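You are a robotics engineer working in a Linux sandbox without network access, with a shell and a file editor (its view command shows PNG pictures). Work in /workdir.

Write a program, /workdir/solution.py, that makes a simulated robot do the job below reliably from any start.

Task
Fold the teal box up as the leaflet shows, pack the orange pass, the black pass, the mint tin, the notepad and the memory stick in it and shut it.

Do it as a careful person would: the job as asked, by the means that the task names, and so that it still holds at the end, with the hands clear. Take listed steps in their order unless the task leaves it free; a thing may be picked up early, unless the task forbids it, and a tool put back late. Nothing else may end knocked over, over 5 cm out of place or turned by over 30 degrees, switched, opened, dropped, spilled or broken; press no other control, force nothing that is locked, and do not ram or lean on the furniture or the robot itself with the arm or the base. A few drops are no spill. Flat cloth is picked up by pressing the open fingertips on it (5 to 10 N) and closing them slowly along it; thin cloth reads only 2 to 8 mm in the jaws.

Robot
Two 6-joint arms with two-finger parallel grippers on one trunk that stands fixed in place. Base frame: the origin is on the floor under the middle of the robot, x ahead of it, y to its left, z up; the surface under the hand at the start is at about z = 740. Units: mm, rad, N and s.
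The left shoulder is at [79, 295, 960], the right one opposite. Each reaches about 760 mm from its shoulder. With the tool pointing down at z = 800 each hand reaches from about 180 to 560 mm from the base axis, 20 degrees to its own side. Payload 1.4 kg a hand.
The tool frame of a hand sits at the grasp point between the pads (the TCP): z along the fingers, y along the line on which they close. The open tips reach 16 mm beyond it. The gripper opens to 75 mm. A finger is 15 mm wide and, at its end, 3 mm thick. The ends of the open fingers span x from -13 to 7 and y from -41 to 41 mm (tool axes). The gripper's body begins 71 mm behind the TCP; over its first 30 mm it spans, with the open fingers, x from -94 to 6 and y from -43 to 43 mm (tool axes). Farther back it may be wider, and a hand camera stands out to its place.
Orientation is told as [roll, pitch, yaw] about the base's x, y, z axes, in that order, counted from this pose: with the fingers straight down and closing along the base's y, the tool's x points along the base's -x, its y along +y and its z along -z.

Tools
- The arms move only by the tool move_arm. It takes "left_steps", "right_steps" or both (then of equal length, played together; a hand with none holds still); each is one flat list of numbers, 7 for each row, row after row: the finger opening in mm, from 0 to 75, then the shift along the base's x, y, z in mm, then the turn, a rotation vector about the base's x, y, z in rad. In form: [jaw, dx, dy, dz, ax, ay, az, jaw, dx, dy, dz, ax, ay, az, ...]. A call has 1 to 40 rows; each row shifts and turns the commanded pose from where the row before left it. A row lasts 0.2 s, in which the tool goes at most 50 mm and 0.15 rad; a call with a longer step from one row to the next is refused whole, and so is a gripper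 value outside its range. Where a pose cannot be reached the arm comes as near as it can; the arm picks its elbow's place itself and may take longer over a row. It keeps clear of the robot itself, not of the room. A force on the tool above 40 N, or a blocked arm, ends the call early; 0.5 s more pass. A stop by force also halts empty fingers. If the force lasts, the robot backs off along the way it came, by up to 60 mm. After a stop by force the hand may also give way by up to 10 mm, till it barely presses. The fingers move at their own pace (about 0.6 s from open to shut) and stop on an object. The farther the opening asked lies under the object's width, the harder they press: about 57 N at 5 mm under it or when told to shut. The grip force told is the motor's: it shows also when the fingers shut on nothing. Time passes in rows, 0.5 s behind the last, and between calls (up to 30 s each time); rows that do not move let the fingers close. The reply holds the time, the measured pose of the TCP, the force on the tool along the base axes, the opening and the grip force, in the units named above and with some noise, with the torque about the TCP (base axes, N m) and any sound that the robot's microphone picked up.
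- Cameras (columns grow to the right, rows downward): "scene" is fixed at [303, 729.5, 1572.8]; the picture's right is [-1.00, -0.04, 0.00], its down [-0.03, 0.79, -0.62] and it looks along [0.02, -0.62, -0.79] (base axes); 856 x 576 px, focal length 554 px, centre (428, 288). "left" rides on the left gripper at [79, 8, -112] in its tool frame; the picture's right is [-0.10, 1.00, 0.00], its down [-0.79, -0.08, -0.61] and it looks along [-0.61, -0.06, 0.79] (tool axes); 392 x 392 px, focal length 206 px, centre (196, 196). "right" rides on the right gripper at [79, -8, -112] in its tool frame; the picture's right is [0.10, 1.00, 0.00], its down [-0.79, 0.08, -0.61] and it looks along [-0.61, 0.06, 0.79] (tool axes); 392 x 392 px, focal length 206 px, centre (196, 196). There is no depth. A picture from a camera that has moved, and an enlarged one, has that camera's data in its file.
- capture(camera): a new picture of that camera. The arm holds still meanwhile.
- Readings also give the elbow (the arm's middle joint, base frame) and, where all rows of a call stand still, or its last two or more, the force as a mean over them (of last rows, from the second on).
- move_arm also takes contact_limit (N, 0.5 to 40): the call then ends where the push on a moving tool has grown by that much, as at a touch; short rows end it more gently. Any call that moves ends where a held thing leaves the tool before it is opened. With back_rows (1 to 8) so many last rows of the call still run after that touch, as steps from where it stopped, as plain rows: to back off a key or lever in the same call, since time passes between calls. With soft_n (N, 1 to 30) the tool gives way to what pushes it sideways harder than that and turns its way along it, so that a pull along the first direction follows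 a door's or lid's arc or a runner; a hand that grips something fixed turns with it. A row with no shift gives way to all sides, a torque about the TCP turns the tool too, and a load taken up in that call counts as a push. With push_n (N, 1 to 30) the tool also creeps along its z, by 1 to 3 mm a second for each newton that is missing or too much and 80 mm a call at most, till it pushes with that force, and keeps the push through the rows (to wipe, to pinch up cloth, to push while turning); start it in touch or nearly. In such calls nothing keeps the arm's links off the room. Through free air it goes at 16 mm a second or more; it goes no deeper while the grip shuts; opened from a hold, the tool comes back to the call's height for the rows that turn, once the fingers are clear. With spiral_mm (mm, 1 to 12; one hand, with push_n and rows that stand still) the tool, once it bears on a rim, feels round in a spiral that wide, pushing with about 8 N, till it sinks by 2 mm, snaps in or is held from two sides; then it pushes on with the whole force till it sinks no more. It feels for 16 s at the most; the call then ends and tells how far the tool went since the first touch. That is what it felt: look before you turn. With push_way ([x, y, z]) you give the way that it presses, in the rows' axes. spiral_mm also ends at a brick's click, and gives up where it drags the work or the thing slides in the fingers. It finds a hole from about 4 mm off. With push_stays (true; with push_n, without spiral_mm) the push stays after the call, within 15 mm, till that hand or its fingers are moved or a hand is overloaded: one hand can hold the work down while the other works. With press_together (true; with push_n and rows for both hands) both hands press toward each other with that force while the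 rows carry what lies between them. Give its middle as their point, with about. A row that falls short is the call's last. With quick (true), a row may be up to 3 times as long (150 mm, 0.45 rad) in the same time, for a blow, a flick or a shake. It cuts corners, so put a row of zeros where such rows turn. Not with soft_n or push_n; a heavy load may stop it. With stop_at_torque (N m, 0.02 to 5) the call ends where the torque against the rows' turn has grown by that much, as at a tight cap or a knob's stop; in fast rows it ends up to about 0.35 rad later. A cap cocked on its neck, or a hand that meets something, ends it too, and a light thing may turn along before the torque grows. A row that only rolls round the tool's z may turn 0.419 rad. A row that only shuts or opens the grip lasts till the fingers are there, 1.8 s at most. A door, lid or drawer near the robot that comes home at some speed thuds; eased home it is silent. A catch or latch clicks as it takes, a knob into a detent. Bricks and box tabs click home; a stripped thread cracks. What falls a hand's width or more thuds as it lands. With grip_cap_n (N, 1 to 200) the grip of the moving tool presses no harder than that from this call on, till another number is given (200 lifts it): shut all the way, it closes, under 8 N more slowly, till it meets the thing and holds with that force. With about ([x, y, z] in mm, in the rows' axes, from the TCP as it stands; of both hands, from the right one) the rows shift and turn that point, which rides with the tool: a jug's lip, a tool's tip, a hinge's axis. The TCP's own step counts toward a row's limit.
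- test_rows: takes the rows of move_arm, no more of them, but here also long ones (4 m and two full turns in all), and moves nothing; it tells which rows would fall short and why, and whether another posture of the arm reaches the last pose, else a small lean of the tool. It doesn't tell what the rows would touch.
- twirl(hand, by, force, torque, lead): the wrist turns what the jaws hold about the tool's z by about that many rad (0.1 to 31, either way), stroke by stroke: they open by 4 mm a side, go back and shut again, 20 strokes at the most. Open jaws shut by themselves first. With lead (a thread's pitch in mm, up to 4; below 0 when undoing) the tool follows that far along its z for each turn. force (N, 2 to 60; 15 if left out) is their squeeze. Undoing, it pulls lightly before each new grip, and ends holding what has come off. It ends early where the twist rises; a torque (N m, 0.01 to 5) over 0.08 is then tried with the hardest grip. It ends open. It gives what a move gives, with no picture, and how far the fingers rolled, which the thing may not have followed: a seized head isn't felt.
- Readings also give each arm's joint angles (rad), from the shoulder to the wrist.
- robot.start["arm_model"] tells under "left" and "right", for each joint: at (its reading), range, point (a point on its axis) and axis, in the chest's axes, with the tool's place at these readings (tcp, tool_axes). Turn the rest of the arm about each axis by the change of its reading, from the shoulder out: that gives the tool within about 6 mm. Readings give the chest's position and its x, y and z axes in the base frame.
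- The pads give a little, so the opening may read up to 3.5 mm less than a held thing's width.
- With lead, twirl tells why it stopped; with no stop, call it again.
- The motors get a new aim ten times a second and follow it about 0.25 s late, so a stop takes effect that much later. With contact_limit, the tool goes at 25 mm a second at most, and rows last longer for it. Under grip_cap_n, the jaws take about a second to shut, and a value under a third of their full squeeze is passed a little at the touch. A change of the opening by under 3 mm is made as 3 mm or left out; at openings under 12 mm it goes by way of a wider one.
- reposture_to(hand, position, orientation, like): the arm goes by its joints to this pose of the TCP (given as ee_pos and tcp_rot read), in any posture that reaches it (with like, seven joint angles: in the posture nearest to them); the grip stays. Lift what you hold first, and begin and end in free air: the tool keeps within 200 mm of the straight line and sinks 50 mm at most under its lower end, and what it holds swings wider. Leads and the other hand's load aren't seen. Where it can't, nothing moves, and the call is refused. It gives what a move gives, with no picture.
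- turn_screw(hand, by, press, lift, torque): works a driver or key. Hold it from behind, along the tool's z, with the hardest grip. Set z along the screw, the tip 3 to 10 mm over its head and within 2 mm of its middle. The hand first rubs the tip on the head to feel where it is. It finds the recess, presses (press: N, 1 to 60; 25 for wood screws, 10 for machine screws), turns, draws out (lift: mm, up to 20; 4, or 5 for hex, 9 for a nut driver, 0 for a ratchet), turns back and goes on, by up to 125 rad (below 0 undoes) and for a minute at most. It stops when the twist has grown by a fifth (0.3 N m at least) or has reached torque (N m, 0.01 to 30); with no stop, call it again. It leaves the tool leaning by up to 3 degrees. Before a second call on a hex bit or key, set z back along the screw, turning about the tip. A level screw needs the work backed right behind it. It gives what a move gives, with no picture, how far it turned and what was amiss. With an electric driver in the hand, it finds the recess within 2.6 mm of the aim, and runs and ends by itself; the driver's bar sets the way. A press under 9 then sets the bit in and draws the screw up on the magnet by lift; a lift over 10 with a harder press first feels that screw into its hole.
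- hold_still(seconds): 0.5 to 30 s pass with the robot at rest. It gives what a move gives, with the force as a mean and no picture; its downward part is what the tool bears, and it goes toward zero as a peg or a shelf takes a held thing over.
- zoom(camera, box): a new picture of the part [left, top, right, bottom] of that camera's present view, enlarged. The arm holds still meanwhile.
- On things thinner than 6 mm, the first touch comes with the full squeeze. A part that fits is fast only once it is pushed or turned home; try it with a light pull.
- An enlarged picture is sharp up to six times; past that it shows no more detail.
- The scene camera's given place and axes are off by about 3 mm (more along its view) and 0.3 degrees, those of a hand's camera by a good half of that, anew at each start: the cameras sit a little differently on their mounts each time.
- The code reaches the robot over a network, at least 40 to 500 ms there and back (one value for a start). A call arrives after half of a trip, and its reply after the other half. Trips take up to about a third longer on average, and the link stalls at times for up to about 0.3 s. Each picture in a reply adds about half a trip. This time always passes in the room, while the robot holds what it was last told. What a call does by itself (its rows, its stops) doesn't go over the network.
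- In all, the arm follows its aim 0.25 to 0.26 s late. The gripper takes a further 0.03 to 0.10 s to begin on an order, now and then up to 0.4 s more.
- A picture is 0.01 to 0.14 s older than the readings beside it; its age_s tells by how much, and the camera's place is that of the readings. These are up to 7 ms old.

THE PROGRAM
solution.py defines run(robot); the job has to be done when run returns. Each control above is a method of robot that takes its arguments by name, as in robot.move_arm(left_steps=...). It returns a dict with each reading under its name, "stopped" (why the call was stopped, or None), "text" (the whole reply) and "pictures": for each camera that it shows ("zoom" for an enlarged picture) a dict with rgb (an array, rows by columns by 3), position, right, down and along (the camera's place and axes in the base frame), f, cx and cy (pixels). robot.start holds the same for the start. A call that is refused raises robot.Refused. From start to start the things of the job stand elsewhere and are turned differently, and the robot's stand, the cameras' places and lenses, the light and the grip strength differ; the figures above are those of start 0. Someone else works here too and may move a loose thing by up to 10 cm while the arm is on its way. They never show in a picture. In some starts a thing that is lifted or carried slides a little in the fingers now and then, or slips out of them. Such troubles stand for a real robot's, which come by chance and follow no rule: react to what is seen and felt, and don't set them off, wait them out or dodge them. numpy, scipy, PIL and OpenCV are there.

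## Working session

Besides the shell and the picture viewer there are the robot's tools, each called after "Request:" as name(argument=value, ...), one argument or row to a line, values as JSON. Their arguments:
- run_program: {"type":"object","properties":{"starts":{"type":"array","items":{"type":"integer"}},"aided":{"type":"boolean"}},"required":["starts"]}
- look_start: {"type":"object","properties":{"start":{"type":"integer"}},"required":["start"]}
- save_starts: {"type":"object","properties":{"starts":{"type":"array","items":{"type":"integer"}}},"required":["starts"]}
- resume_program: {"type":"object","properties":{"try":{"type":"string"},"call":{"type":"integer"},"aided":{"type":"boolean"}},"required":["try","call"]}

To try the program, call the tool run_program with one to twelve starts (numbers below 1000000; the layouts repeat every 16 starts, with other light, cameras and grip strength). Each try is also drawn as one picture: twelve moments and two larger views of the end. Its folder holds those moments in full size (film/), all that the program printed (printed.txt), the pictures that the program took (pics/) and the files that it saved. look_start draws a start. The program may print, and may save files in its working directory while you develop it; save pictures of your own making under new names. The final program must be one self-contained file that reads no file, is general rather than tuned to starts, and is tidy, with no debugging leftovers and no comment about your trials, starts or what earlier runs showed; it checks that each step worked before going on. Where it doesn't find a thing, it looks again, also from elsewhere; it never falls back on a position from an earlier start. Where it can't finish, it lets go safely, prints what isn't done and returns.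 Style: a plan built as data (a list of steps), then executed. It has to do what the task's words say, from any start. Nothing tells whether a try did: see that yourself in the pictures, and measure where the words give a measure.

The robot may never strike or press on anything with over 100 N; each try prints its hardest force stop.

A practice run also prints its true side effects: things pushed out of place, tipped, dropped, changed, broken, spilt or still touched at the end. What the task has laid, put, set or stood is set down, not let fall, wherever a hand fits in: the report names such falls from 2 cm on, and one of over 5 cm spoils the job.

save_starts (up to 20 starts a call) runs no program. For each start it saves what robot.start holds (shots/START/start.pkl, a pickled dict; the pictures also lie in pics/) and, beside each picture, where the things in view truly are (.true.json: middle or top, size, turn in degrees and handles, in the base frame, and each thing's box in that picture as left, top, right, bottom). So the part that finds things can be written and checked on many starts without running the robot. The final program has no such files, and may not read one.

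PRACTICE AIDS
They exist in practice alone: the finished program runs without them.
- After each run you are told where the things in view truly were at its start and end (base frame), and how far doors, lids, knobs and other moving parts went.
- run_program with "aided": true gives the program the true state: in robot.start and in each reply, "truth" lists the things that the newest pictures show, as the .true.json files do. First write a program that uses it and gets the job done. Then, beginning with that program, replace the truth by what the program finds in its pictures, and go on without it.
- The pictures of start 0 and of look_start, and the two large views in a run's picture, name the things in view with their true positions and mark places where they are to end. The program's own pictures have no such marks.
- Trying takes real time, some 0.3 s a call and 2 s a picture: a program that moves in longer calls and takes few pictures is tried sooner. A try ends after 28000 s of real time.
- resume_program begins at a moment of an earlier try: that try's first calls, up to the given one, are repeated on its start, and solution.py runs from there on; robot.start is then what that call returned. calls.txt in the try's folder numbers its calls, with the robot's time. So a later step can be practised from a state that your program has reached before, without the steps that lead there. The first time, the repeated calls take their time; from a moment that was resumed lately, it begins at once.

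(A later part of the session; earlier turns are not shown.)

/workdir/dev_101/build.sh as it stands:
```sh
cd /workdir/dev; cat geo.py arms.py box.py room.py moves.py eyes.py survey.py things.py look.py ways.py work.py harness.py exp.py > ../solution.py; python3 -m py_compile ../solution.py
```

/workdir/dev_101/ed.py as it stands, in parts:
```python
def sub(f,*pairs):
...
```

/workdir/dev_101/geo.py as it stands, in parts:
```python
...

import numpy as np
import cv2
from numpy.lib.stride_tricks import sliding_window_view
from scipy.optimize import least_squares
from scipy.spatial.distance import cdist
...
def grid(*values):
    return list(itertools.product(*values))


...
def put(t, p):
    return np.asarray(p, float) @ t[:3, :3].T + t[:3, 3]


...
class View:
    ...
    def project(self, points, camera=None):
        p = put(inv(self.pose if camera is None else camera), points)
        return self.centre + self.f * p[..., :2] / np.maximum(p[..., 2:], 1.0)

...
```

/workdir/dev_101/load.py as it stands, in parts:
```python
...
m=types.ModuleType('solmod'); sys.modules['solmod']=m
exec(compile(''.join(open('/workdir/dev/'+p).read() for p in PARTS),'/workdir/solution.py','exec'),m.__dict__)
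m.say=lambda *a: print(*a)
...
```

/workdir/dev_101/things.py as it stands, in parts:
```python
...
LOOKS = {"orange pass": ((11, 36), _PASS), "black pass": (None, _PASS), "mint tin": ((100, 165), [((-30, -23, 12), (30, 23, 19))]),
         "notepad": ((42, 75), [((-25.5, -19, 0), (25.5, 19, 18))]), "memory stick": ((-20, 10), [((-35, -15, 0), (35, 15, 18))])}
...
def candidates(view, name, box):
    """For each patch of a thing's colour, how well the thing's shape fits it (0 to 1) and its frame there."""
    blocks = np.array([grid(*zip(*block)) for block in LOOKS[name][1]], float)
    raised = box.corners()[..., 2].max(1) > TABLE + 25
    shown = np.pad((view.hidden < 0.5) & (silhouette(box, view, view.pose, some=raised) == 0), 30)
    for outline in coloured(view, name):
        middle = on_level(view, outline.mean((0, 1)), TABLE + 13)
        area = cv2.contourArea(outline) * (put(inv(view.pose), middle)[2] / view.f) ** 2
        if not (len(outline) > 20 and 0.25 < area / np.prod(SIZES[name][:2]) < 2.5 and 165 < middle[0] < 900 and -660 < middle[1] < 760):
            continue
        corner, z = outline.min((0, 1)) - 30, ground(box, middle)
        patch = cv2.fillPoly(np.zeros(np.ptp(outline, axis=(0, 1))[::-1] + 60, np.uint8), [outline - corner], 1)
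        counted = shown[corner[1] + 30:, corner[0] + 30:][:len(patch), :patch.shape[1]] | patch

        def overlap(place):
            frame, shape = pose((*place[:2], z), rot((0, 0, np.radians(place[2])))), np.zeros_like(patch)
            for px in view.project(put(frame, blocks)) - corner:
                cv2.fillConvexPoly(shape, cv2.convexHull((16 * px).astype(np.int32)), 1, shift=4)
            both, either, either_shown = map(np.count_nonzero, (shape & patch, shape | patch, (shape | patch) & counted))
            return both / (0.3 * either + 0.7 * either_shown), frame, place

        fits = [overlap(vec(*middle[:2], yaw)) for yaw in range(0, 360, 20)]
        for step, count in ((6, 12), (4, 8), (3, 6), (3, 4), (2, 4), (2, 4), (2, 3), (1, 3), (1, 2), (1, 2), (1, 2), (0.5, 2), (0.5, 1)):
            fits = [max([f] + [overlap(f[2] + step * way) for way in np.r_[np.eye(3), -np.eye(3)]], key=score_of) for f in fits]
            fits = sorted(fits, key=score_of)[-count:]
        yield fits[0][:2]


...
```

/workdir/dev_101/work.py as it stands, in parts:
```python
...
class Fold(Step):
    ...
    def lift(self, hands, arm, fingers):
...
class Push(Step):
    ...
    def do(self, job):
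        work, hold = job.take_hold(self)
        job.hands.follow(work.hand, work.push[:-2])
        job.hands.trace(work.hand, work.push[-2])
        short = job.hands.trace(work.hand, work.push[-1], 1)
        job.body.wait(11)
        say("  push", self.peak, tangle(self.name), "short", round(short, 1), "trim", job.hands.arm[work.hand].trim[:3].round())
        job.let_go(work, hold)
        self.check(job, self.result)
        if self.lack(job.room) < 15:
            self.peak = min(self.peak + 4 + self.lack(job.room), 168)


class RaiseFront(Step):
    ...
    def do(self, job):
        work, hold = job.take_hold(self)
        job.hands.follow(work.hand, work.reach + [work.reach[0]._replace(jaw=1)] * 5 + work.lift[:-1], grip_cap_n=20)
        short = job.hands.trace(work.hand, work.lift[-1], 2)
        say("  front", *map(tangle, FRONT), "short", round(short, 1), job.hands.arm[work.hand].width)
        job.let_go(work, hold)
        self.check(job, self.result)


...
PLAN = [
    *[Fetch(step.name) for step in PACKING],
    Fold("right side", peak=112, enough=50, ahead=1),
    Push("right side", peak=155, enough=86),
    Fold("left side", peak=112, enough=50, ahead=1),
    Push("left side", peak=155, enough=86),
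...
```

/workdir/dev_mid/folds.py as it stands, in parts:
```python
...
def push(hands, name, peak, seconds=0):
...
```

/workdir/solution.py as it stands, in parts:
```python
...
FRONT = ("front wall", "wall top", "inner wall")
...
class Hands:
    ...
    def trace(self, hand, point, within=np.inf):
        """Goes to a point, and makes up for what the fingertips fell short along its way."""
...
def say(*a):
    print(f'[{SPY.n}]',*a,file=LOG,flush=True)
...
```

```bash
cd /workdir/dev; cat ed.py; cat > /tmp/tidy.py <<'EOF'
from ed import sub
sub('geo.py', "import numpy as np\nimport cv2\n", "import cv2\nimport numpy as np\n")
sub('work.py',
 "        short = job.hands.trace(work.hand, work.push[-1], 1)\n", "        job.hands.trace(work.hand, work.push[-1], 1)\n",
 '"short", round(short, 1), "trim"', '"trim"',
 "        short = job.hands.trace(work.hand, work.lift[-1], 2)\n", "        job.hands.trace(work.hand, work.lift[-1], 2)\n",
 '*map(tangle, FRONT), "short", round(short, 1), job', '*map(tangle, FRONT), job')
sub('things.py',
 "    blocks = np.array([grid(*zip(*block)) for block in LOOKS[name][1]], float)\n", "    parts = np.array([grid(*zip(*block)) for block in LOOKS[name][1]], float)\n",
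 "view.project(put(frame, blocks))", "view.project(put(frame, parts))")
EOF
./py /tmp/tidy.py
cat > final.py <<'EOF'
"""builds the final /workdir/solution.py (no harness)"""
import re, ast, builtins, sys
DOC = '''"""Folds the teal box up, packs the five things in it and shuts it.

The program first finds the flat box and learns the errors of its arms and cameras from pictures of it. Then it works through
PLAN, at the end of this file. For each step it picks the stroke that leaves the arms most room (sliding the box if need be),
makes it, and looks at the result; a step that fell short is done again.

Lengths are in mm, forces in N and the creases' angles in degrees. A pose or a frame is a 4 x 4 matrix in the base's axes.
"""

'''
src = ''.join(open(f'/workdir/dev/{n}.py').read() + '\n' for n in 'geo arms box room moves eyes survey things look ways work'.split())
lines = [l for l in src.split('\n') if not l.strip().startswith('say(') and not l.rstrip().endswith('# DEV')]
text = DOC + '\n'.join(lines)
text = re.sub(r'\n+(# -{20,})', r'\n\n\n\1', text)
text = re.sub(r'\n{4,}', '\n\n\n', text).rstrip() + '\n'
tree = ast.parse(text)
defined = set(dir(builtins))
for node in ast.walk(tree):
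    if isinstance(node, (ast.FunctionDef, ast.ClassDef)): defined.add(node.name)
    elif isinstance(node, ast.Name) and isinstance(node.ctx, ast.Store): defined.add(node.id)
    elif isinstance(node, ast.arg): defined.add(node.arg)
    elif isinstance(node, ast.alias): defined.add((node.asname or node.name).split('.')[0])
used = {n.id for n in ast.walk(tree) if isinstance(n, ast.Name) and isinstance(n.ctx, ast.Load)}
attrs = {n.attr for n in ast.walk(tree) if isinstance(n, ast.Attribute) and isinstance(n.ctx, ast.Load)}
print('undefined', used - defined)
print('unused', sorted(defined - set(dir(builtins)) - used - attrs))
print('attrs only stored', sorted({n.attr for n in ast.walk(tree) if isinstance(n, ast.Attribute) and isinstance(n.ctx, ast.Store)} - attrs))
import symtable
def walk(t):
    for s in t.get_symbols():
        if t.get_type() != 'module' and s.is_global() and s.is_referenced() and s.get_name() not in top and s.get_name() not in dir(builtins): print('global missing', t.get_name(), s.get_name())
    for c in t.get_children(): walk(c)
table = symtable.symtable(text, 'solution.py', 'exec')
top = {s.get_name() for s in table.get_symbols() if s.is_assigned() or s.is_imported() or s.is_namespace()}
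walk(table)
open(sys.argv[1] if len(sys.argv) > 1 else '/workdir/solution.py', 'w').write(text)
print(len(text.split('\n')), 'lines; longest', max(map(len, text.split('\n'))))
EOF
python3 final.py; cd ..; python3 -m py_compile solution.py; grep -n -E "say\(|DEV|truth|pickle|open\(|sys\.|keep\(|saw\(|spotted|world\(|stage\(" solution.py; grep -n "#" solution.py; python3 -c "import solution; print(len(solution.PLAN))"; python3 -m pyflakes solution.py 2>&1 | head
```

```text
def sub(f,*pairs):
    s=open(f).read()
    for a,b in zip(pairs[::2],pairs[1::2]):
        if isinstance(a,tuple):
            i=s.index(a[0]); j=s.index(a[1],i) if a[1] else len(s); s=s[:i]+b+s[j:]
        else:
            assert s.count(a)==1,(s.count(a),a); s=s.replace(a,b)
    open(f,'w').write(s)
undefined {'trouble'}
unused ['_', '__init__', 'run']
attrs only stored []
2272 lines; longest 171
33:# ---------------------------------------------------------------- geometry
152:# ---------------------------------------------------------------- pictures
192:# ---------------------------------------------------------------- arms
203:    # joint zeros, shift and lean of the shoulder, shift and turn of the camera, more sag in joints 2 to 4
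418:# ---------------------------------------------------------------- the box
428:# Each panel: its parent, the middle of its crease and its heading in the parent's axes, and its outline in its own
429:# axes (x away from the crease, z toward the inside of the box).
511:# ---------------------------------------------------------------- keeping clear
526:# The closed fingers' edges: x and half thickness at each z of the tool.
641:# ---------------------------------------------------------------- choosing and making moves
644:# back, aside and up
842:# ---------------------------------------------------------------- seeing the box in any state
1057:# ---------------------------------------------------------------- finding the blank and the leaflet, and the robot's own errors
1149:# ---------------------------------------------------------------- finding the loose things and the leaflet
1151:# Each thing's hue (None for black), and the blocks of it that have this colour: lowest and highest corner.
1225:# ---------------------------------------------------------------- looking
1410:# ---------------------------------------------------------------- ways to work on the box
1546:    # the jaws' yaw, where the fingertips go, the width, a dislike
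1584:# ---------------------------------------------------------------- getting the box and the hands ready
1801:# ---------------------------------------------------------------- the steps
1981:        # the front wall's angle, the bend of its top, the spot on the inner wall, the tool's lean, the other finger's gap and its push
1999:            # the fingertips' place and height, their swing outward and along the wall, the pace, the jaws
2134:        # the back wall's angle, the lid's, and how far from the lid's end the fingertips are
2150:        # the fingertips' place before the front wall and their height, their push, their pace
2217:# A step that comes a second time is looked at afresh, and done again only if it has come undone.
37
python3.13: No module named pyflakes
```

Request:
run_program(
  starts=[200,201,202,203,204,205,206,207,208,209,210,211],
)

```text
start 200: the program ran to its end; ended at 1494 s after 668 calls; force stops 1, the hardest at 41 N; side effects: none; picture: runs/102_start200/film.png
truly, at the start (base frame, mm): teal box middle [386.0, -141.0, 741.0], turned -8.0 degrees; orange pass middle [384.0, -517.0, 748.0], turned -167.0 degrees; teal box inside top [386.0, -140.0, 743.0], turned -8.0 degrees; black pass middle [596.0, -453.0, 748.0], turned 81.0 degrees; mint tin middle [267.0, 304.0, 749.0], turned 138.0 degrees; notepad middle [480.0, 345.0, 749.0], turned -95.0 degrees; memory stick middle [617.0, 251.0, 749.0], turned -170.0 degrees; teal box left side middle [254.0, -122.0, 741.0], turned to 0.0 degrees (shut 90.0, open 0.0); teal box left front ear middle [237.0, -239.0, 741.0], turned to -0.0 degrees (shut 90.0, open 0.0); teal box front wall middle [369.0, -258.0, 741.0], turned to -0.0 degrees (shut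 90.0, open 0.0); teal box wall top middle [364.0, -288.0, 741.0], turned to -0.0 degrees (shut 90.0, open 0.0); teal box left back ear middle [271.0, -6.0, 741.0], turned to 0.0 degrees (shut 90.0, open 0.0); teal box back wall middle [402.0, -24.0, 741.0], turned to -0.0 degrees (shut 90.0, open 0.0); teal box inner wall middle [360.0, -317.0, 741.0], turned to -0.0 degrees (shut 90.0, open 0.0); teal box right side middle [517.0, -160.0, 741.0], turned to 0.0 degrees (shut 90.0, open 0.0); teal box right front ear middle [500.0, -277.0, 741.0], turned to -0.0 degrees (shut 90.0, open 0.0)
truly, at the end (base frame, mm): teal box middle [359.0, -65.0, 741.0], turned -7.0 degrees; teal box wall top middle [349.0, -153.0, 794.0], turned to 92.1 degrees (shut 90.0, open 0.0); teal box front wall middle [349.0, -157.0, 768.0], turned to 89.5 degrees (shut 90.0, open 0.0); teal box inner wall middle [350.0, -150.0, 768.0], turned to 87.1 degrees (shut 90.0, open 0.0); teal box lid flap middle [350.0, -145.0, 767.0], turned to 86.0 degrees (shut 90.0, open 0.0); green lanyard head middle [300.0, -839.0, 795.0], turned -90.0 degrees
truly, parts that move: teal box left side turns from 90 (shut) to 0 (open) degrees: 0 at the start, 0 to 160.1 on the way, 90.5 at the end; teal box left front ear turns from 90 (shut) to 0 (open) degrees: -0 at the start, -72.5 to 140.4 on the way, 89.6 at the end; teal box front wall turns from 90 (shut) to 0 (open) degrees: -0 at the start, -0.1 to 90.5 on the way, 89.5 at the end; teal box wall top turns from 90 (shut) to 0 (open) degrees: -0 at the start, -0 to 110 on the way, 92.1 at the end; teal box left back ear turns from 90 (shut) to 0 (open) degrees: 0 at the start, -75.6 to 155.8 on the way, 92.4 at the end; teal box back wall turns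 from 90 (shut) to 0 (open) degrees: -0 at the start, -0.1 to 13.3 on the way, 13.3 at the end; teal box inner wall turns from 90 (shut) to 0 (open) degrees: -0 at the start, -0.9 to 110 on the way, 87.1 at the end; teal box right side turns from 90 (shut) to 0 (open) degrees: 0 at the start, 0 to 160.5 on the way, 90.5 at the end

start 201: the program ran to its end; ended at 1428 s after 745 calls; force stops 0; side effects: none; picture: runs/102_start201/film.png
truly, at the start (base frame, mm): teal box middle [445.0, -4.0, 741.0], turned -12.0 degrees; orange pass middle [350.0, -358.0, 748.0], turned -114.0 degrees; teal box inside top [445.0, -2.0, 743.0], turned -12.0 degrees; black pass middle [497.0, -427.0, 748.0], turned 24.0 degrees; mint tin middle [320.0, 384.0, 749.0], turned 46.0 degrees; notepad middle [396.0, 506.0, 749.0], turned 95.0 degrees; memory stick middle [506.0, 429.0, 749.0], turned 133.0 degrees; teal box left back ear middle [338.0, 138.0, 741.0], turned to 0.0 degrees (shut 90.0, open 0.0); teal box left lid wing middle [373.0, 251.0, 741.0], turned to 0.0 degrees (shut 90.0, open 0.0); teal box back wall middle [469.0, 112.0, 741.0], turned to -0.0 degrees (shut 90.0, open 0.0); teal box lid middle [492.0, 222.0, 741.0], turned to 0.0 degrees (shut 90.0, open 0.0); teal box left side middle [314.0, 23.0, 741.0], turned to 0.0 degrees (shut 90.0, open 0.0); teal box lid flap middle [514.0, 328.0, 741.0], turned to 0.0 degrees (shut 90.0, open 0.0); teal box right lid wing middle [613.0, 200.0, 741.0], turned to 0.0 degrees (shut 90.0, open 0.0); teal box right back ear middle [599.0, 84.0, 741.0], turned to 0.0 degrees (shut 90.0, open 0.0); teal box left front ear middle [290.0, -92.0, 741.0], turned to -0.0 degrees (shut 90.0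, open 0.0)
truly, at the end (base frame, mm): teal box middle [399.0, -21.0, 741.0], turned -16.0 degrees; green lanyard head middle [350.0, -739.0, 795.0], turned -90.0 degrees; teal box wall top middle [375.0, -106.0, 795.0], turned to 90.0 degrees (shut 90.0, open 0.0); long lanyard rest middle [341.0, -815.0, 765.0], turned -90.0 degrees; teal box front wall middle [374.0, -110.0, 768.0], turned to 89.5 degrees (shut 90.0, open 0.0); teal box inner wall middle [376.0, -103.0, 768.0], turned to 89.2 degrees (shut 90.0, open 0.0); teal box lid flap middle [377.0, -98.0, 766.0], turned to 85.8 degrees (shut 90.0, open 0.0)
truly, parts that move: teal box left back ear turns from 90 (shut) to 0 (open) degrees: 0 at the start, -76.4 to 156.5 on the way, 93 at the end; teal box left lid wing turns from 90 (shut) to 0 (open) degrees: 0 at the start, 0 to 158.9 on the way, 91 at the end; teal box back wall turns from 90 (shut) to 0 (open) degrees: -0 at the start, -0.1 to 88.1 on the way, 88.1 at the end; teal box lid turns from 90 (shut) to 0 (open) degrees: 0 at the start, -1.5 to 94.1 on the way, 94.1 at the end; teal box left side turns from 90 (shut) to 0 (open) degrees: 0 at the start, 0 to 160.3 on the way, 90.5 at the end; teal box lid flap turns from 90 (shut) to 0 (open) degrees: 0 at the start, 0 to 134.3 on the way, 85.8 at the end; teal box right lid wing turns from 90 (shut) to 0 (open) degrees: 0 at the start, 0 to 152.5 on the way, 90.6 at the end; teal box right back ear turns from 90 (shut) to 0 (open) degrees: 0 at the start, -73.6 to 171.8 on the way, 93.1 at the end

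start 202: the program ran to its end; ended at 1593 s after 757 calls; force stops 0; side effects: none; picture: runs/102_start202/film.png
truly, at the start (base frame, mm): teal box middle [425.0, 141.0, 741.0], turned 143.0 degrees; orange pass middle [414.0, -241.0, 748.0], turned -172.0 degrees; teal box inside top [424.0, 139.0, 743.0], turned 143.0 degrees; black pass middle [616.0, -221.0, 748.0], turned -101.0 degrees; mint tin middle [332.0, 510.0, 749.0], turned -69.0 degrees; notepad middle [540.0, 431.0, 749.0], turned -12.0 degrees; memory stick middle [427.0, 521.0, 749.0], turned 106.0 degrees; teal box lid middle [285.0, -43.0, 741.0], turned to -0.0 degrees (shut 90.0, open 0.0); teal box back wall middle [354.0, 47.0, 741.0], turned to -0.0 degrees (shut 90.0, open 0.0); teal box right lid wing middle [185.0, 29.0, 741.0], turned to 0.0 degrees (shut 90.0, open 0.0); teal box right back ear middle [248.0, 128.0, 741.0], turned to 0.0 degrees (shut 90.0, open 0.0); teal box lid flap middle [219.0, -129.0, 741.0], turned to 0.0 degrees (shut 90.0, open 0.0); teal box left lid wing middle [381.0, -120.0, 741.0], turned to 0.0 degrees (shut 90.0, open 0.0); teal box left back ear middle [460.0, -33.0, 741.0], turned to 0.0 degrees (shut 90.0, open 0.0); teal box right side middle [319.0, 222.0, 741.0], turned to 0.0 degrees (shut 90.0, open 0.0); teal box left side middle [531.0, 60.0, 741.0], turned to 0.0 degrees (shut 90.0, open 0.0)
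truly, at the end (base frame, mm): teal box middle [339.0, 103.0, 741.0], turned 179.0 degrees; teal box inside top [339.0, 101.0, 743.0], turned 179.0 degrees; green lanyard head middle [350.0, -689.0, 795.0], turned -90.0 degrees; teal box wall top middle [341.0, 191.0, 794.0], turned to 91.2 degrees (shut 90.0, open 0.0); pass sleeve middle [250.0, -761.0, 784.0], turned -90.0 degrees; teal box front wall middle [341.0, 195.0, 768.0], turned to 89.5 degrees (shut 90.0, open 0.0); teal box inner wall middle [341.0, 187.0, 768.0], turned to 88.0 degrees (shut 90.0, open 0.0); teal box lid flap middle [341.0, 183.0, 767.0], turned to 86.0 degrees (shut 90.0, open 0.0); long lanyard rest middle [341.0, -765.0, 765.0], turned -90.0 degrees; teal box right side middle [233.0, 104.0, 768.0], turned to 90.6 degrees (shut 90.0, open 0.0); teal box right lid wing middle [237.0, 100.0, 771.0], turned to 89.8 degrees (shut 90.0, open 0.0); teal box lid middle [339.0, 96.0, 792.0], turned to 93.8 degrees (shut 90.0, open 0.0)
truly, parts that move: teal box lid turns from 90 (shut) to 0 (open) degrees: -0 at the start, -2 to 93.8 on the way, 93.8 at the end; teal box back wall turns from 90 (shut) to 0 (open) degrees: -0 at the start, -0.1 to 88.6 on the way, 87.9 at the end; teal box right lid wing turns from 90 (shut) to 0 (open) degrees: 0 at the start, 0 to 151 on the way, 89.8 at the end; teal box right back ear turns from 90 (shut) to 0 (open) degrees: 0 at the start, -74.5 to 154.4 on the way, 91.2 at the end; teal box lid flap turns from 90 (shut) to 0 (open) degrees: 0 at the start, 0 to 127.5 on the way, 86 at the end; teal box left lid wing turns from 90 (shut) to 0 (open) degrees: 0 at the start, 0 to 156.6 on the way, 90.2 at the end; teal box left back ear turns from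 90 (shut) to 0 (open) degrees: 0 at the start, -75.8 to 168.9 on the way, 91.4 at the end; teal box right side turns from 90 (shut) to 0 (open) degrees: 0 at the start, 0 to 159.7 on the way, 90.6 at the end

start 203: the program ran to its end; ended at 1492 s after 743 calls; force stops 0; side effects: none; picture: runs/102_start203/film.png
truly, at the start (base frame, mm): teal box middle [326.0, -21.0, 741.0], turned 3.0 degrees; orange pass middle [248.0, -390.0, 748.0], turned -22.0 degrees; teal box inside top [326.0, -19.0, 743.0], turned 3.0 degrees; black pass middle [375.0, -315.0, 748.0], turned -23.0 degrees; mint tin middle [506.0, 480.0, 749.0], turned 124.0 degrees; notepad middle [488.0, 349.0, 749.0], turned 118.0 degrees; memory stick middle [324.0, 481.0, 749.0], turned 124.0 degrees; teal box lid middle [316.0, 210.0, 741.0], turned to 0.0 degrees (shut 90.0, open 0.0); teal box back wall middle [321.0, 98.0, 741.0], turned to -0.0 degrees (shut 90.0, open 0.0); teal box left lid wing middle [193.0, 209.0, 741.0], turned to 0.0 degrees (shut 90.0, open 0.0); teal box left back ear middle [188.0, 91.0, 741.0], turned to 0.0 degrees (shut 90.0, open 0.0); teal box left side middle [193.0, -26.0, 741.0], turned to 0.0 degrees (shut 90.0, open 0.0); teal box right lid wing middle [438.0, 219.0, 741.0], turned to 0.0 degrees (shut 90.0, open 0.0); teal box left front ear middle [198.0, -144.0, 741.0], turned to -0.0 degrees (shut 90.0, open 0.0); teal box front wall middle [331.0, -139.0, 741.0], turned to -0.0 degrees (shut 90.0, open 0.0); teal box lid flap middle [311.0, 319.0, 741.0], turned to 0.0 degrees (shut 90.0, open 0.0)
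truly, at the end (base frame, mm): teal box middle [400.0, -25.0, 741.0], turned -14.0 degrees; green lanyard head middle [250.0, -689.0, 795.0], turned -90.0 degrees; long lanyard rest middle [241.0, -765.0, 765.0], turned -90.0 degrees; teal box wall top middle [379.0, -111.0, 794.0], turned to 90.6 degrees (shut 90.0, open 0.0); teal box front wall middle [379.0, -115.0, 768.0], turned to 89.5 degrees (shut 90.0, open 0.0); teal box inner wall middle [380.0, -108.0, 768.0], turned to 88.7 degrees (shut 90.0, open 0.0); teal box lid flap middle [381.0, -103.0, 771.0], turned to 87.7 degrees (shut 90.0, open 0.0)
truly, parts that move: teal box lid turns from 90 (shut) to 0 (open) degrees: 0 at the start, -1.6 to 92.5 on the way, 92.2 at the end; teal box back wall turns from 90 (shut) to 0 (open) degrees: -0 at the start, -0 to 13.5 on the way, 13.5 at the end; teal box left lid wing turns from 90 (shut) to 0 (open) degrees: 0 at the start, 0 to 157.6 on the way, 90.6 at the end; teal box left back ear turns from 90 (shut) to 0 (open) degrees: 0 at the start, -48 to 157.3 on the way, 93.2 at the end; teal box left side turns from 90 (shut) to 0 (open) degrees: 0 at the start, 0 to 151.8 on the way, 90.4 at the end; teal box right lid wing turns from 90 (shut) to 0 (open) degrees: 0 at the start, 0 to 157.3 on the way, 93.6 at the end; teal box left front ear turns from 90 (shut) to 0 (open) degrees: -0 at the start, -39 to 139.5 on the way, 89.6 at the end; teal box front wall turns from 90 (shut) to 0 (open) degrees: -0 at the start, -0.1 to 90.6 on the way, 89.5 at the end

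start 204: the program ran to its end; ended at 1413 s after 729 calls; force stops 0; side effects: none; picture: runs/102_start204/film.png
truly, at the start (base frame, mm): teal box middle [425.0, -112.0, 741.0], turned -9.0 degrees; orange pass middle [271.0, -417.0, 748.0], turned 86.0 degrees; teal box inside top [425.0, -110.0, 743.0], turned -9.0 degrees; black pass middle [406.0, -477.0, 748.0], turned 1.0 degrees; mint tin middle [298.0, 270.0, 749.0], turned -152.0 degrees; notepad middle [304.0, 451.0, 749.0], turned 174.0 degrees; memory stick middle [446.0, 350.0, 749.0], turned 137.0 degrees; teal box left lid wing middle [339.0, 139.0, 741.0], turned to 0.0 degrees (shut 90.0, open 0.0); teal box left back ear middle [311.0, 24.0, 741.0], turned to 0.0 degrees (shut 90.0, open 0.0); green lanyard head middle [300.0, -789.0, 795.0], turned -90.0 degrees; teal box lid middle [460.0, 117.0, 741.0], turned to 0.0 degrees (shut 90.0, open 0.0); teal box back wall middle [443.0, 5.0, 741.0], turned to -0.0 degrees (shut 90.0, open 0.0); teal box lid flap middle [476.0, 224.0, 741.0], turned to 0.0 degrees (shut 90.0, open 0.0); teal box left side middle [293.0, -92.0, 741.0], turned to 0.0 degrees (shut 90.0, open 0.0); teal box inner wall middle [398.0, -287.0, 741.0], turned to -0.0 degrees (shut 90.0, open 0.0); teal box wall top middle [402.0, -258.0, 741.0], turned to -0.0 degrees (shut 90.0, open 0.0)
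truly, at the end (base frame, mm): teal box middle [367.0, -53.0, 741.0], turned -2.0 degrees; green lanyard head middle [300.0, -789.0, 795.0], turned -90.0 degrees; teal box wall top middle [364.0, -142.0, 795.0], turned to 90.2 degrees (shut 90.0, open 0.0); teal box left front ear middle [287.0, -139.0, 768.0], turned to 89.6 degrees (shut 90.0, open 0.0); teal box front wall middle [364.0, -145.0, 768.0], turned to 89.5 degrees (shut 90.0, open 0.0); teal box inner wall middle [364.0, -138.0, 768.0], turned to 89.0 degrees (shut 90.0, open 0.0); teal box lid flap middle [365.0, -133.0, 767.0], turned to 85.7 degrees (shut 90.0, open 0.0)
truly, parts that move: teal box left lid wing turns from 90 (shut) to 0 (open) degrees: 0 at the start, 0 to 161.1 on the way, 90.4 at the end; teal box left back ear turns from 90 (shut) to 0 (open) degrees: 0 at the start, -76 to 160.3 on the way, 90.7 at the end; teal box lid turns from 90 (shut) to 0 (open) degrees: 0 at the start, -1.7 to 94.3 on the way, 94.1 at the end; teal box back wall turns from 90 (shut) to 0 (open) degrees: -0 at the start, -0.3 to 87.8 on the way, 87.8 at the end; teal box lid flap turns from 90 (shut) to 0 (open) degrees: 0 at the start, 0 to 126.8 on the way, 85.7 at the end; teal box left side turns from 90 (shut) to 0 (open) degrees: 0 at the start, 0 to 160.2 on the way, 90.4 at the end; teal box inner wall turns from 90 (shut) to 0 (open) degrees: -0 at the start, -3.3 to 110 on the way, 89 at the end; teal box wall top turns from 90 (shut) to 0 (open) degrees: -0 at the start, -0 to 111.2 on the way, 90.2 at the end

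start 205: the program ran to its end; ended at 1578 s after 806 calls; force stops 0; side effects: none; picture: runs/102_start205/film.png
truly, at the start (base frame, mm): teal box middle [382.0, -137.0, 741.0], turned 31.0 degrees; orange pass middle [371.0, -456.0, 748.0], turned -34.0 degrees; teal box inside top [381.0, -136.0, 743.0], turned 31.0 degrees; black pass middle [572.0, -341.0, 748.0], turned 129.0 degrees; mint tin middle [492.0, 338.0, 749.0], turned -11.0 degrees; notepad middle [458.0, 226.0, 749.0], turned -91.0 degrees; memory stick middle [537.0, 448.0, 749.0], turned -5.0 degrees; teal box left side middle [268.0, -205.0, 741.0], turned to 0.0 degrees (shut 90.0, open 0.0); teal box left back ear middle [208.0, -104.0, 741.0], turned to 0.0 degrees (shut 90.0, open 0.0); teal box back wall middle [322.0, -35.0, 741.0], turned to -0.0 degrees (shut 90.0, open 0.0); teal box left front ear middle [328.0, -306.0, 741.0], turned to -0.0 degrees (shut 90.0, open 0.0); teal box front wall middle [443.0, -239.0, 741.0], turned to -0.0 degrees (shut 90.0, open 0.0); teal box wall top middle [458.0, -264.0, 741.0], turned to -0.0 degrees (shut 90.0, open 0.0); teal box left lid wing middle [157.0, 2.0, 741.0], turned to 0.0 degrees (shut 90.0, open 0.0); teal box lid middle [264.0, 62.0, 741.0], turned to -0.0 degrees (shut 90.0, open 0.0); teal box right side middle [497.0, -69.0, 741.0], turned to 0.0 degrees (shut 90.0, open 0.0)
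truly, at the end (base frame, mm): teal box middle [384.0, -67.0, 741.0], turned -1.0 degrees; teal box wall top middle [383.0, -155.0, 794.0], turned to 91.1 degrees (shut 90.0, open 0.0); green lanyard head middle [300.0, -789.0, 795.0], turned -90.0 degrees; teal box front wall middle [383.0, -159.0, 768.0], turned to 89.5 degrees (shut 90.0, open 0.0); teal box inner wall middle [383.0, -151.0, 768.0], turned to 88.2 degrees (shut 90.0, open 0.0); teal box lid flap middle [383.0, -147.0, 767.0], turned to 86.0 degrees (shut 90.0, open 0.0)
truly, parts that move: teal box left side turns from 90 (shut) to 0 (open) degrees: 0 at the start, 0 to 160.2 on the way, 90.3 at the end; teal box left back ear turns from 90 (shut) to 0 (open) degrees: 0 at the start, -76.1 to 155.7 on the way, 91.3 at the end; teal box back wall turns from 90 (shut) to 0 (open) degrees: -0 at the start, -0 to 88.2 on the way, 87.9 at the end; teal box left front ear turns from 90 (shut) to 0 (open) degrees: -0 at the start, -73.3 to 137.3 on the way, 89.6 at the end; teal box front wall turns from 90 (shut) to 0 (open) degrees: -0 at the start, -0.1 to 90.5 on the way, 89.5 at the end; teal box wall top turns from 90 (shut) to 0 (open) degrees: -0 at the start, -0 to 111.2 on the way, 91.1 at the end; teal box left lid wing turns from 90 (shut) to 0 (open) degrees: 0 at the start, 0 to 156.6 on the way, 90.4 at the end; teal box lid turns from 90 (shut) to 0 (open) degrees: -0 at the start, -1.6 to 94 on the way, 93.9 at the end

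start 206: the program ran to its end; ended at 1539 s after 787 calls; force stops 0; side effects: none; picture: runs/102_start206/film.png
truly, at the start (base frame, mm): teal box middle [454.0, 42.0, 741.0], turned -10.0 degrees; orange pass middle [347.0, -234.0, 748.0], turned 11.0 degrees; teal box inside top [454.0, 44.0, 743.0], turned -10.0 degrees; black pass middle [705.0, -250.0, 748.0], turned 34.0 degrees; mint tin middle [535.0, 450.0, 749.0], turned -5.0 degrees; notepad middle [545.0, 578.0, 749.0], turned 167.0 degrees; memory stick middle [340.0, 483.0, 749.0], turned -162.0 degrees; teal box left lid wing middle [374.0, 295.0, 741.0], turned to 0.0 degrees (shut 90.0, open 0.0); teal box left front ear middle [303.0, -51.0, 741.0], turned to -0.0 degrees (shut 90.0, open 0.0); teal box left side middle [323.0, 65.0, 741.0], turned to 0.0 degrees (shut 90.0, open 0.0); teal box left back ear middle [343.0, 181.0, 741.0], turned to 0.0 degrees (shut 90.0, open 0.0); teal box lid middle [494.0, 270.0, 741.0], turned to 0.0 degrees (shut 90.0, open 0.0); teal box front wall middle [434.0, -74.0, 741.0], turned to -0.0 degrees (shut 90.0, open 0.0); teal box wall top middle [428.0, -104.0, 741.0], turned to -0.0 degrees (shut 90.0, open 0.0); teal box lid flap middle [513.0, 377.0, 741.0], turned to 0.0 degrees (shut 90.0, open 0.0); teal box back wall middle [474.0, 159.0, 741.0], turned to -0.0 degrees (shut 90.0, open 0.0)
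truly, at the end (base frame, mm): teal box middle [391.0, 30.0, 741.0], turned -18.0 degrees; green lanyard head middle [350.0, -689.0, 795.0], turned -90.0 degrees; pass sleeve middle [250.0, -761.0, 784.0], turned -90.0 degrees; long lanyard rest middle [341.0, -765.0, 765.0], turned -90.0 degrees; teal box left back ear middle [345.0, 137.0, 768.0], turned to 90.5 degrees (shut 90.0, open 0.0); teal box back wall middle [419.0, 118.0, 768.0], turned to 87.6 degrees (shut 90.0, open 0.0)
truly, parts that move: teal box left lid wing turns from 90 (shut) to 0 (open) degrees: 0 at the start, 0 to 164.1 on the way, 92 at the end; teal box left front ear turns from 90 (shut) to 0 (open) degrees: -0 at the start, -78.1 to 145.1 on the way, 89.6 at the end; teal box left side turns from 90 (shut) to 0 (open) degrees: 0 at the start, 0 to 160.8 on the way, 90.5 at the end; teal box left back ear turns from 90 (shut) to 0 (open) degrees: 0 at the start, -78.1 to 157.5 on the way, 90.5 at the end; teal box lid turns from 90 (shut) to 0 (open) degrees: 0 at the start, -1.6 to 91.9 on the way, 91.4 at the end; teal box front wall turns from 90 (shut) to 0 (open) degrees: -0 at the start, -0.1 to 90.5 on the way, 89.5 at the end; teal box wall top turns from 90 (shut) to 0 (open) degrees: -0 at the start, -0 to 107.6 on the way, 90.6 at the end; teal box lid flap turns from 90 (shut) to 0 (open) degrees: 0 at the start, 0 to 135.5 on the way, 88.2 at the end

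start 207: the program ran to its end; ended at 1765 s after 820 calls; force stops 0; side effects: none; picture: runs/102_start207/film.png
truly, at the start (base frame, mm): teal box middle [404.0, -71.0, 741.0], turned -7.0 degrees; orange pass middle [318.0, -452.0, 748.0], turned -157.0 degrees; teal box inside top [404.0, -69.0, 743.0], turned -7.0 degrees; black pass middle [483.0, -365.0, 748.0], turned -114.0 degrees; mint tin middle [320.0, 340.0, 749.0], turned 106.0 degrees; notepad middle [356.0, 465.0, 749.0], turned 93.0 degrees; memory stick middle [400.0, 377.0, 749.0], turned -58.0 degrees; teal box left side middle [271.0, -53.0, 741.0], turned to 0.0 degrees (shut 90.0, open 0.0); teal box left front ear middle [256.0, -170.0, 741.0], turned to -0.0 degrees (shut 90.0, open 0.0); teal box front wall middle [388.0, -188.0, 741.0], turned to -0.0 degrees (shut 90.0, open 0.0); teal box wall top middle [384.0, -218.0, 741.0], turned to -0.0 degrees (shut 90.0, open 0.0); teal box left lid wing middle [312.0, 178.0, 741.0], turned to 0.0 degrees (shut 90.0, open 0.0); teal box inner wall middle [381.0, -247.0, 741.0], turned to -0.0 degrees (shut 90.0, open 0.0); teal box left back ear middle [287.0, 63.0, 741.0], turned to 0.0 degrees (shut 90.0, open 0.0); teal box back wall middle [419.0, 47.0, 741.0], turned to -0.0 degrees (shut 90.0, open 0.0); teal box lid middle [433.0, 159.0, 741.0], turned to 0.0 degrees (shut 90.0, open 0.0)
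truly, at the end (base frame, mm): teal box middle [379.0, -44.0, 741.0], turned 0.0 degrees; orange pass middle [325.0, -69.0, 751.0], turned 180.0 degrees; teal box inside top [379.0, -42.0, 743.0], turned 0.0 degrees; black pass middle [437.0, -64.0, 751.0], turned 180.0 degrees; mint tin middle [344.0, 16.0, 752.0], turned 0.0 degrees; notepad middle [415.0, 10.0, 752.0], turned 0.0 degrees; memory stick middle [378.0, 486.0, 755.0], turned -61.0 degrees; teal box lid flap middle [379.0, 269.0, 808.0], turned to 79.7 degrees (shut 90.0, open 0.0); teal box lid middle [379.0, 185.0, 769.0], turned to -1.6 degrees (shut 90.0, open 0.0); teal box left lid wing middle [277.0, 184.0, 790.0], turned to 91.4 degrees (shut 90.0, open 0.0); teal box right lid wing middle [480.0, 184.0, 790.0], turned to 93.2 degrees (shut 90.0, open 0.0); green lanyard head middle [300.0, -789.0, 795.0], turned -90.0 degrees; teal box wall top middle [379.0, -132.0, 795.0], turned to 90.2 degrees (shut 90.0, open 0.0); teal box front wall middle [379.0, -136.0, 768.0], turned to 89.5 degrees (shut 90.0, open 0.0); teal box inner wall middle [379.0, -129.0, 768.0], turned to 89.1 degrees (shut 90.0, open 0.0)
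truly, parts that move: teal box left side turns from 90 (shut) to 0 (open) degrees: 0 at the start, 0 to 159.3 on the way, 90.5 at the end; teal box left front ear turns from 90 (shut) to 0 (open) degrees: -0 at the start, -73.4 to 140.3 on the way, 89.6 at the end; teal box front wall turns from 90 (shut) to 0 (open) degrees: -0 at the start, -0.1 to 90.5 on the way, 89.5 at the end; teal box wall top turns from 90 (shut) to 0 (open) degrees: -0 at the start, -0 to 109 on the way, 90.2 at the end; teal box left lid wing turns from 90 (shut) to 0 (open) degrees: 0 at the start, 0 to 159 on the way, 91.4 at the end; teal box inner wall turns from 90 (shut) to 0 (open) degrees: -0 at the start, -3.5 to 109.6 on the way, 89.1 at the end; teal box left back ear turns from 90 (shut) to 0 (open) degrees: 0 at the start, -73.4 to 155.8 on the way, 92.4 at the end; teal box back wall turns from 90 (shut) to 0 (open) degrees: -0 at the start, -0.1 to 12.5 on the way, 12.5 at the end
Not done: Pack memory stick, Pack orange pass, Pack black pass, Pack mint tin, Pack notepad, Pack memory stick, Shut lid; the memory stick doesn't stay as it should.

start 208: the program ran to its end; ended at 1595 s after 778 calls; force stops 0; side effects: none; picture: runs/102_start208/film.png
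truly, at the start (base frame, mm): teal box middle [365.0, -128.0, 741.0], turned -2.0 degrees; orange pass middle [271.0, -389.0, 748.0], turned -129.0 degrees; teal box inside top [365.0, -126.0, 743.0], turned -2.0 degrees; black pass middle [449.0, -418.0, 748.0], turned 164.0 degrees; mint tin middle [298.0, 353.0, 749.0], turned -4.0 degrees; notepad middle [403.0, 476.0, 749.0], turned -64.0 degrees; memory stick middle [384.0, 349.0, 749.0], turned 103.0 degrees; teal box left lid wing middle [252.0, 112.0, 741.0], turned to 0.0 degrees (shut 90.0, open 0.0); teal box lid middle [374.0, 104.0, 741.0], turned to 0.0 degrees (shut 90.0, open 0.0); teal box front wall middle [360.0, -246.0, 741.0], turned to -0.0 degrees (shut 90.0, open 0.0); teal box lid flap middle [379.0, 212.0, 741.0], turned to 0.0 degrees (shut 90.0, open 0.0); teal box wall top middle [358.0, -276.0, 741.0], turned to -0.0 degrees (shut 90.0, open 0.0); teal box left side middle [232.0, -122.0, 741.0], turned to 0.0 degrees (shut 90.0, open 0.0); teal box back wall middle [370.0, -9.0, 741.0], turned to -0.0 degrees (shut 90.0, open 0.0); teal box left back ear middle [237.0, -5.0, 741.0], turned to 0.0 degrees (shut 90.0, open 0.0); teal box inner wall middle [357.0, -305.0, 741.0], turned to -0.0 degrees (shut 90.0, open 0.0)
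truly, at the end (base frame, mm): green lanyard head middle [300.0, -789.0, 795.0], turned -90.0 degrees; teal box wall top middle [368.0, -149.0, 795.0], turned to 90.2 degrees (shut 90.0, open 0.0); teal box front wall middle [368.0, -153.0, 768.0], turned to 89.5 degrees (shut 90.0, open 0.0); teal box inner wall middle [368.0, -146.0, 768.0], turned to 89.0 degrees (shut 90.0, open 0.0); teal box lid flap middle [368.0, -141.0, 766.0], turned to 85.7 degrees (shut 90.0, open 0.0)
truly, parts that move: teal box left lid wing turns from 90 (shut) to 0 (open) degrees: 0 at the start, 0 to 157.7 on the way, 90.1 at the end; teal box lid turns from 90 (shut) to 0 (open) degrees: 0 at the start, -1.7 to 94.3 on the way, 94.1 at the end; teal box front wall turns from 90 (shut) to 0 (open) degrees: -0 at the start, -0.1 to 90.6 on the way, 89.5 at the end; teal box lid flap turns from 90 (shut) to 0 (open) degrees: 0 at the start, 0 to 136.1 on the way, 85.7 at the end; teal box wall top turns from 90 (shut) to 0 (open) degrees: -0 at the start, -0 to 98.2 on the way, 90.2 at the end; teal box left side turns from 90 (shut) to 0 (open) degrees: 0 at the start, -0.1 to 160.1 on the way, 90.5 at the end; teal box back wall turns from 90 (shut) to 0 (open) degrees: -0 at the start, -0 to 87.9 on the way, 87.9 at the end; teal box left back ear turns from 90 (shut) to 0 (open) degrees: 0 at the start, -75.8 to 155.2 on the way, 92.2 at the end

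start 209: the program ran to its end; ended at 1553 s after 770 calls; force stops 0; side effects: none; picture: runs/102_start209/film.png
truly, at the start (base frame, mm): teal box middle [402.0, -4.0, 741.0], turned -7.0 degrees; orange pass middle [357.0, -342.0, 748.0], turned 148.0 degrees; teal box inside top [402.0, -2.0, 743.0], turned -7.0 degrees; black pass middle [553.0, -266.0, 748.0], turned 24.0 degrees; mint tin middle [296.0, 429.0, 749.0], turned -62.0 degrees; notepad middle [418.0, 425.0, 749.0], turned 90.0 degrees; memory stick middle [639.0, 374.0, 749.0], turned -112.0 degrees; green lanyard head middle [300.0, -689.0, 795.0], turned -90.0 degrees; long lanyard rest middle [291.0, -765.0, 765.0], turned -90.0 degrees; teal box left lid wing middle [310.0, 245.0, 741.0], turned to 0.0 degrees (shut 90.0, open 0.0); teal box lid flap middle [446.0, 333.0, 741.0], turned to 0.0 degrees (shut 90.0, open 0.0); teal box inner wall middle [379.0, -180.0, 741.0], turned to -0.0 degrees (shut 90.0, open 0.0); teal box wall top middle [383.0, -151.0, 741.0], turned to -0.0 degrees (shut 90.0, open 0.0); teal box front wall middle [387.0, -121.0, 741.0], turned to -0.0 degrees (shut 90.0, open 0.0); teal box lid middle [432.0, 225.0, 741.0], turned to 0.0 degrees (shut 90.0, open 0.0); teal box right front ear middle [519.0, -138.0, 741.0], turned to -0.0 degrees (shut 90.0, open 0.0)
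truly, at the end (base frame, mm): teal box middle [348.0, -67.0, 741.0], turned -4.0 degrees; green lanyard head middle [300.0, -689.0, 795.0], turned -90.0 degrees; long lanyard rest middle [291.0, -765.0, 765.0], turned -90.0 degrees; teal box wall top middle [342.0, -155.0, 794.0], turned to 91.1 degrees (shut 90.0, open 0.0); teal box front wall middle [342.0, -158.0, 768.0], turned to 89.5 degrees (shut 90.0, open 0.0); teal box inner wall middle [343.0, -151.0, 768.0], turned to 88.1 degrees (shut 90.0, open 0.0); teal box lid flap middle [343.0, -147.0, 769.0], turned to 86.4 degrees (shut 90.0, open 0.0)
truly, parts that move: teal box left lid wing turns from 90 (shut) to 0 (open) degrees: 0 at the start, 0 to 155.6 on the way, 91 at the end; teal box lid flap turns from 90 (shut) to 0 (open) degrees: 0 at the start, 0 to 134.5 on the way, 86.4 at the end; teal box inner wall turns from 90 (shut) to 0 (open) degrees: -0 at the start, -1.1 to 110.5 on the way, 88.1 at the end; teal box wall top turns from 90 (shut) to 0 (open) degrees: -0 at the start, -0 to 111.1 on the way, 91.1 at the end; teal box front wall turns from 90 (shut) to 0 (open) degrees: -0 at the start, -0.1 to 90.6 on the way, 89.5 at the end; teal box lid turns from 90 (shut) to 0 (open) degrees: 0 at the start, -1.5 to 93.7 on the way, 93.4 at the end; teal box right front ear turns from 90 (shut) to 0 (open) degrees: -0 at the start, -76 to 139.8 on the way, 89.6 at the end; teal box left back ear turns from 90 (shut) to 0 (open) degrees: 0 at the start, -75.2 to 156.6 on the way, 90.9 at the end

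start 210: the program ran to its end; ended at 1418 s after 692 calls; force stops 0; side effects: none; picture: runs/102_start210/film.png
truly, at the start (base frame, mm): teal box middle [419.0, -103.0, 741.0], turned -3.0 degrees; orange pass middle [321.0, -409.0, 748.0], turned 29.0 degrees; teal box inside top [419.0, -102.0, 743.0], turned -3.0 degrees; black pass middle [567.0, -400.0, 748.0], turned 39.0 degrees; mint tin middle [531.0, 318.0, 749.0], turned 171.0 degrees; notepad middle [352.0, 313.0, 749.0], turned 52.0 degrees; memory stick middle [613.0, 414.0, 749.0], turned 155.0 degrees; teal box left lid wing middle [308.0, 137.0, 741.0], turned to 0.0 degrees (shut 90.0, open 0.0); teal box left side middle [286.0, -97.0, 741.0], turned to 0.0 degrees (shut 90.0, open 0.0); teal box left back ear middle [292.0, 21.0, 741.0], turned to 0.0 degrees (shut 90.0, open 0.0); teal box lid middle [431.0, 128.0, 741.0], turned to 0.0 degrees (shut 90.0, open 0.0); teal box left front ear middle [280.0, -214.0, 741.0], turned to -0.0 degrees (shut 90.0, open 0.0); teal box back wall middle [425.0, 15.0, 741.0], turned to -0.0 degrees (shut 90.0, open 0.0); teal box front wall middle [413.0, -222.0, 741.0], turned to -0.0 degrees (shut 90.0, open 0.0); teal box lid flap middle [436.0, 236.0, 741.0], turned to 0.0 degrees (shut 90.0, open 0.0); teal box wall top middle [411.0, -251.0, 741.0], turned to -0.0 degrees (shut 90.0, open 0.0)
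truly, at the end (base frame, mm): green lanyard head middle [350.0, -789.0, 795.0], turned -90.0 degrees; teal box wall top middle [428.0, -111.0, 795.0], turned to 90.3 degrees (shut 90.0, open 0.0)
truly, parts that move: teal box left lid wing turns from 90 (shut) to 0 (open) degrees: 0 at the start, 0 to 156.8 on the way, 90.1 at the end; teal box left side turns from 90 (shut) to 0 (open) degrees: 0 at the start, 0 to 161.1 on the way, 90.4 at the end; teal box left back ear turns from 90 (shut) to 0 (open) degrees: 0 at the start, -78.9 to 158.7 on the way, 93.7 at the end; teal box lid turns from 90 (shut) to 0 (open) degrees: 0 at the start, -1.7 to 92.8 on the way, 92.4 at the end; teal box left front ear turns from 90 (shut) to 0 (open) degrees: -0 at the start, -78.9 to 140.5 on the way, 89.6 at the end; teal box back wall turns from 90 (shut) to 0 (open) degrees: -0 at the start, -0.1 to 89.4 on the way, 88.1 at the end; teal box front wall turns from 90 (shut) to 0 (open) degrees: -0 at the start, -0.1 to 90.5 on the way, 89.5 at the end; teal box lid flap turns from 90 (shut) to 0 (open) degrees: 0 at the start, 0 to 138.7 on the way, 87.5 at the end

start 211: the program ran to its end; ended at 1589 s after 719 calls; force stops 1, the hardest at 40 N; side effects: none; picture: runs/102_start211/film.png
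truly, at the start (base frame, mm): teal box middle [374.0, -178.0, 741.0], turned 15.0 degrees; orange pass middle [288.0, -488.0, 748.0], turned 118.0 degrees; teal box inside top [374.0, -176.0, 743.0], turned 15.0 degrees; black pass middle [593.0, -508.0, 748.0], turned 126.0 degrees; mint tin middle [272.0, 257.0, 749.0], turned 60.0 degrees; notepad middle [374.0, 344.0, 749.0], turned 155.0 degrees; memory stick middle [613.0, 230.0, 749.0], turned 9.0 degrees; teal box left side middle [245.0, -211.0, 741.0], turned to 0.0 degrees (shut 90.0, open 0.0); teal box lid middle [315.0, 46.0, 741.0], turned to 0.0 degrees (shut 90.0, open 0.0); teal box front wall middle [404.0, -292.0, 741.0], turned to -0.0 degrees (shut 90.0, open 0.0); teal box lid flap middle [288.0, 151.0, 741.0], turned to 0.0 degrees (shut 90.0, open 0.0); teal box left front ear middle [275.0, -325.0, 741.0], turned to -0.0 degrees (shut 90.0, open 0.0); teal box left lid wing middle [196.0, 18.0, 741.0], turned to 0.0 degrees (shut 90.0, open 0.0); teal box wall top middle [412.0, -321.0, 741.0], turned to -0.0 degrees (shut 90.0, open 0.0); teal box back wall middle [344.0, -63.0, 741.0], turned to -0.0 degrees (shut 90.0, open 0.0); teal box inner wall middle [419.0, -349.0, 741.0], turned to -0.0 degrees (shut 90.0, open 0.0)
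truly, at the end (base frame, mm): teal box middle [380.0, -80.0, 741.0], turned -8.0 degrees; teal box wall top middle [368.0, -168.0, 794.0], turned to 92.9 degrees (shut 90.0, open 0.0); teal box front wall middle [367.0, -171.0, 768.0], turned to 89.5 degrees (shut 90.0, open 0.0); teal box inner wall middle [368.0, -164.0, 768.0], turned to 86.3 degrees (shut 90.0, open 0.0); teal box lid flap middle [369.0, -160.0, 769.0], turned to 86.5 degrees (shut 90.0, open 0.0); green lanyard head middle [300.0, -839.0, 795.0], turned -90.0 degrees
truly, parts that move: teal box left side turns from 90 (shut) to 0 (open) degrees: 0 at the start, 0 to 160.3 on the way, 90.5 at the end; teal box lid turns from 90 (shut) to 0 (open) degrees: 0 at the start, -2.6 to 93.5 on the way, 93.3 at the end; teal box front wall turns from 90 (shut) to 0 (open) degrees: -0 at the start, -0.1 to 90.6 on the way, 89.5 at the end; teal box lid flap turns from 90 (shut) to 0 (open) degrees: 0 at the start, 0 to 131.4 on the way, 86.5 at the end; teal box left front ear turns from 90 (shut) to 0 (open) degrees: -0 at the start, -76.6 to 139.4 on the way, 89.6 at the end; teal box left lid wing turns from 90 (shut) to 0 (open) degrees: 0 at the start, 0 to 159.4 on the way, 91.1 at the end; teal box wall top turns from 90 (shut) to 0 (open) degrees: -0 at the start, -0 to 98.1 on the way, 92.9 at the end; teal box back wall turns from 90 (shut) to 0 (open) degrees: -0 at the start, -0.1 to 90.5 on the way, 87.9 at the end
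```

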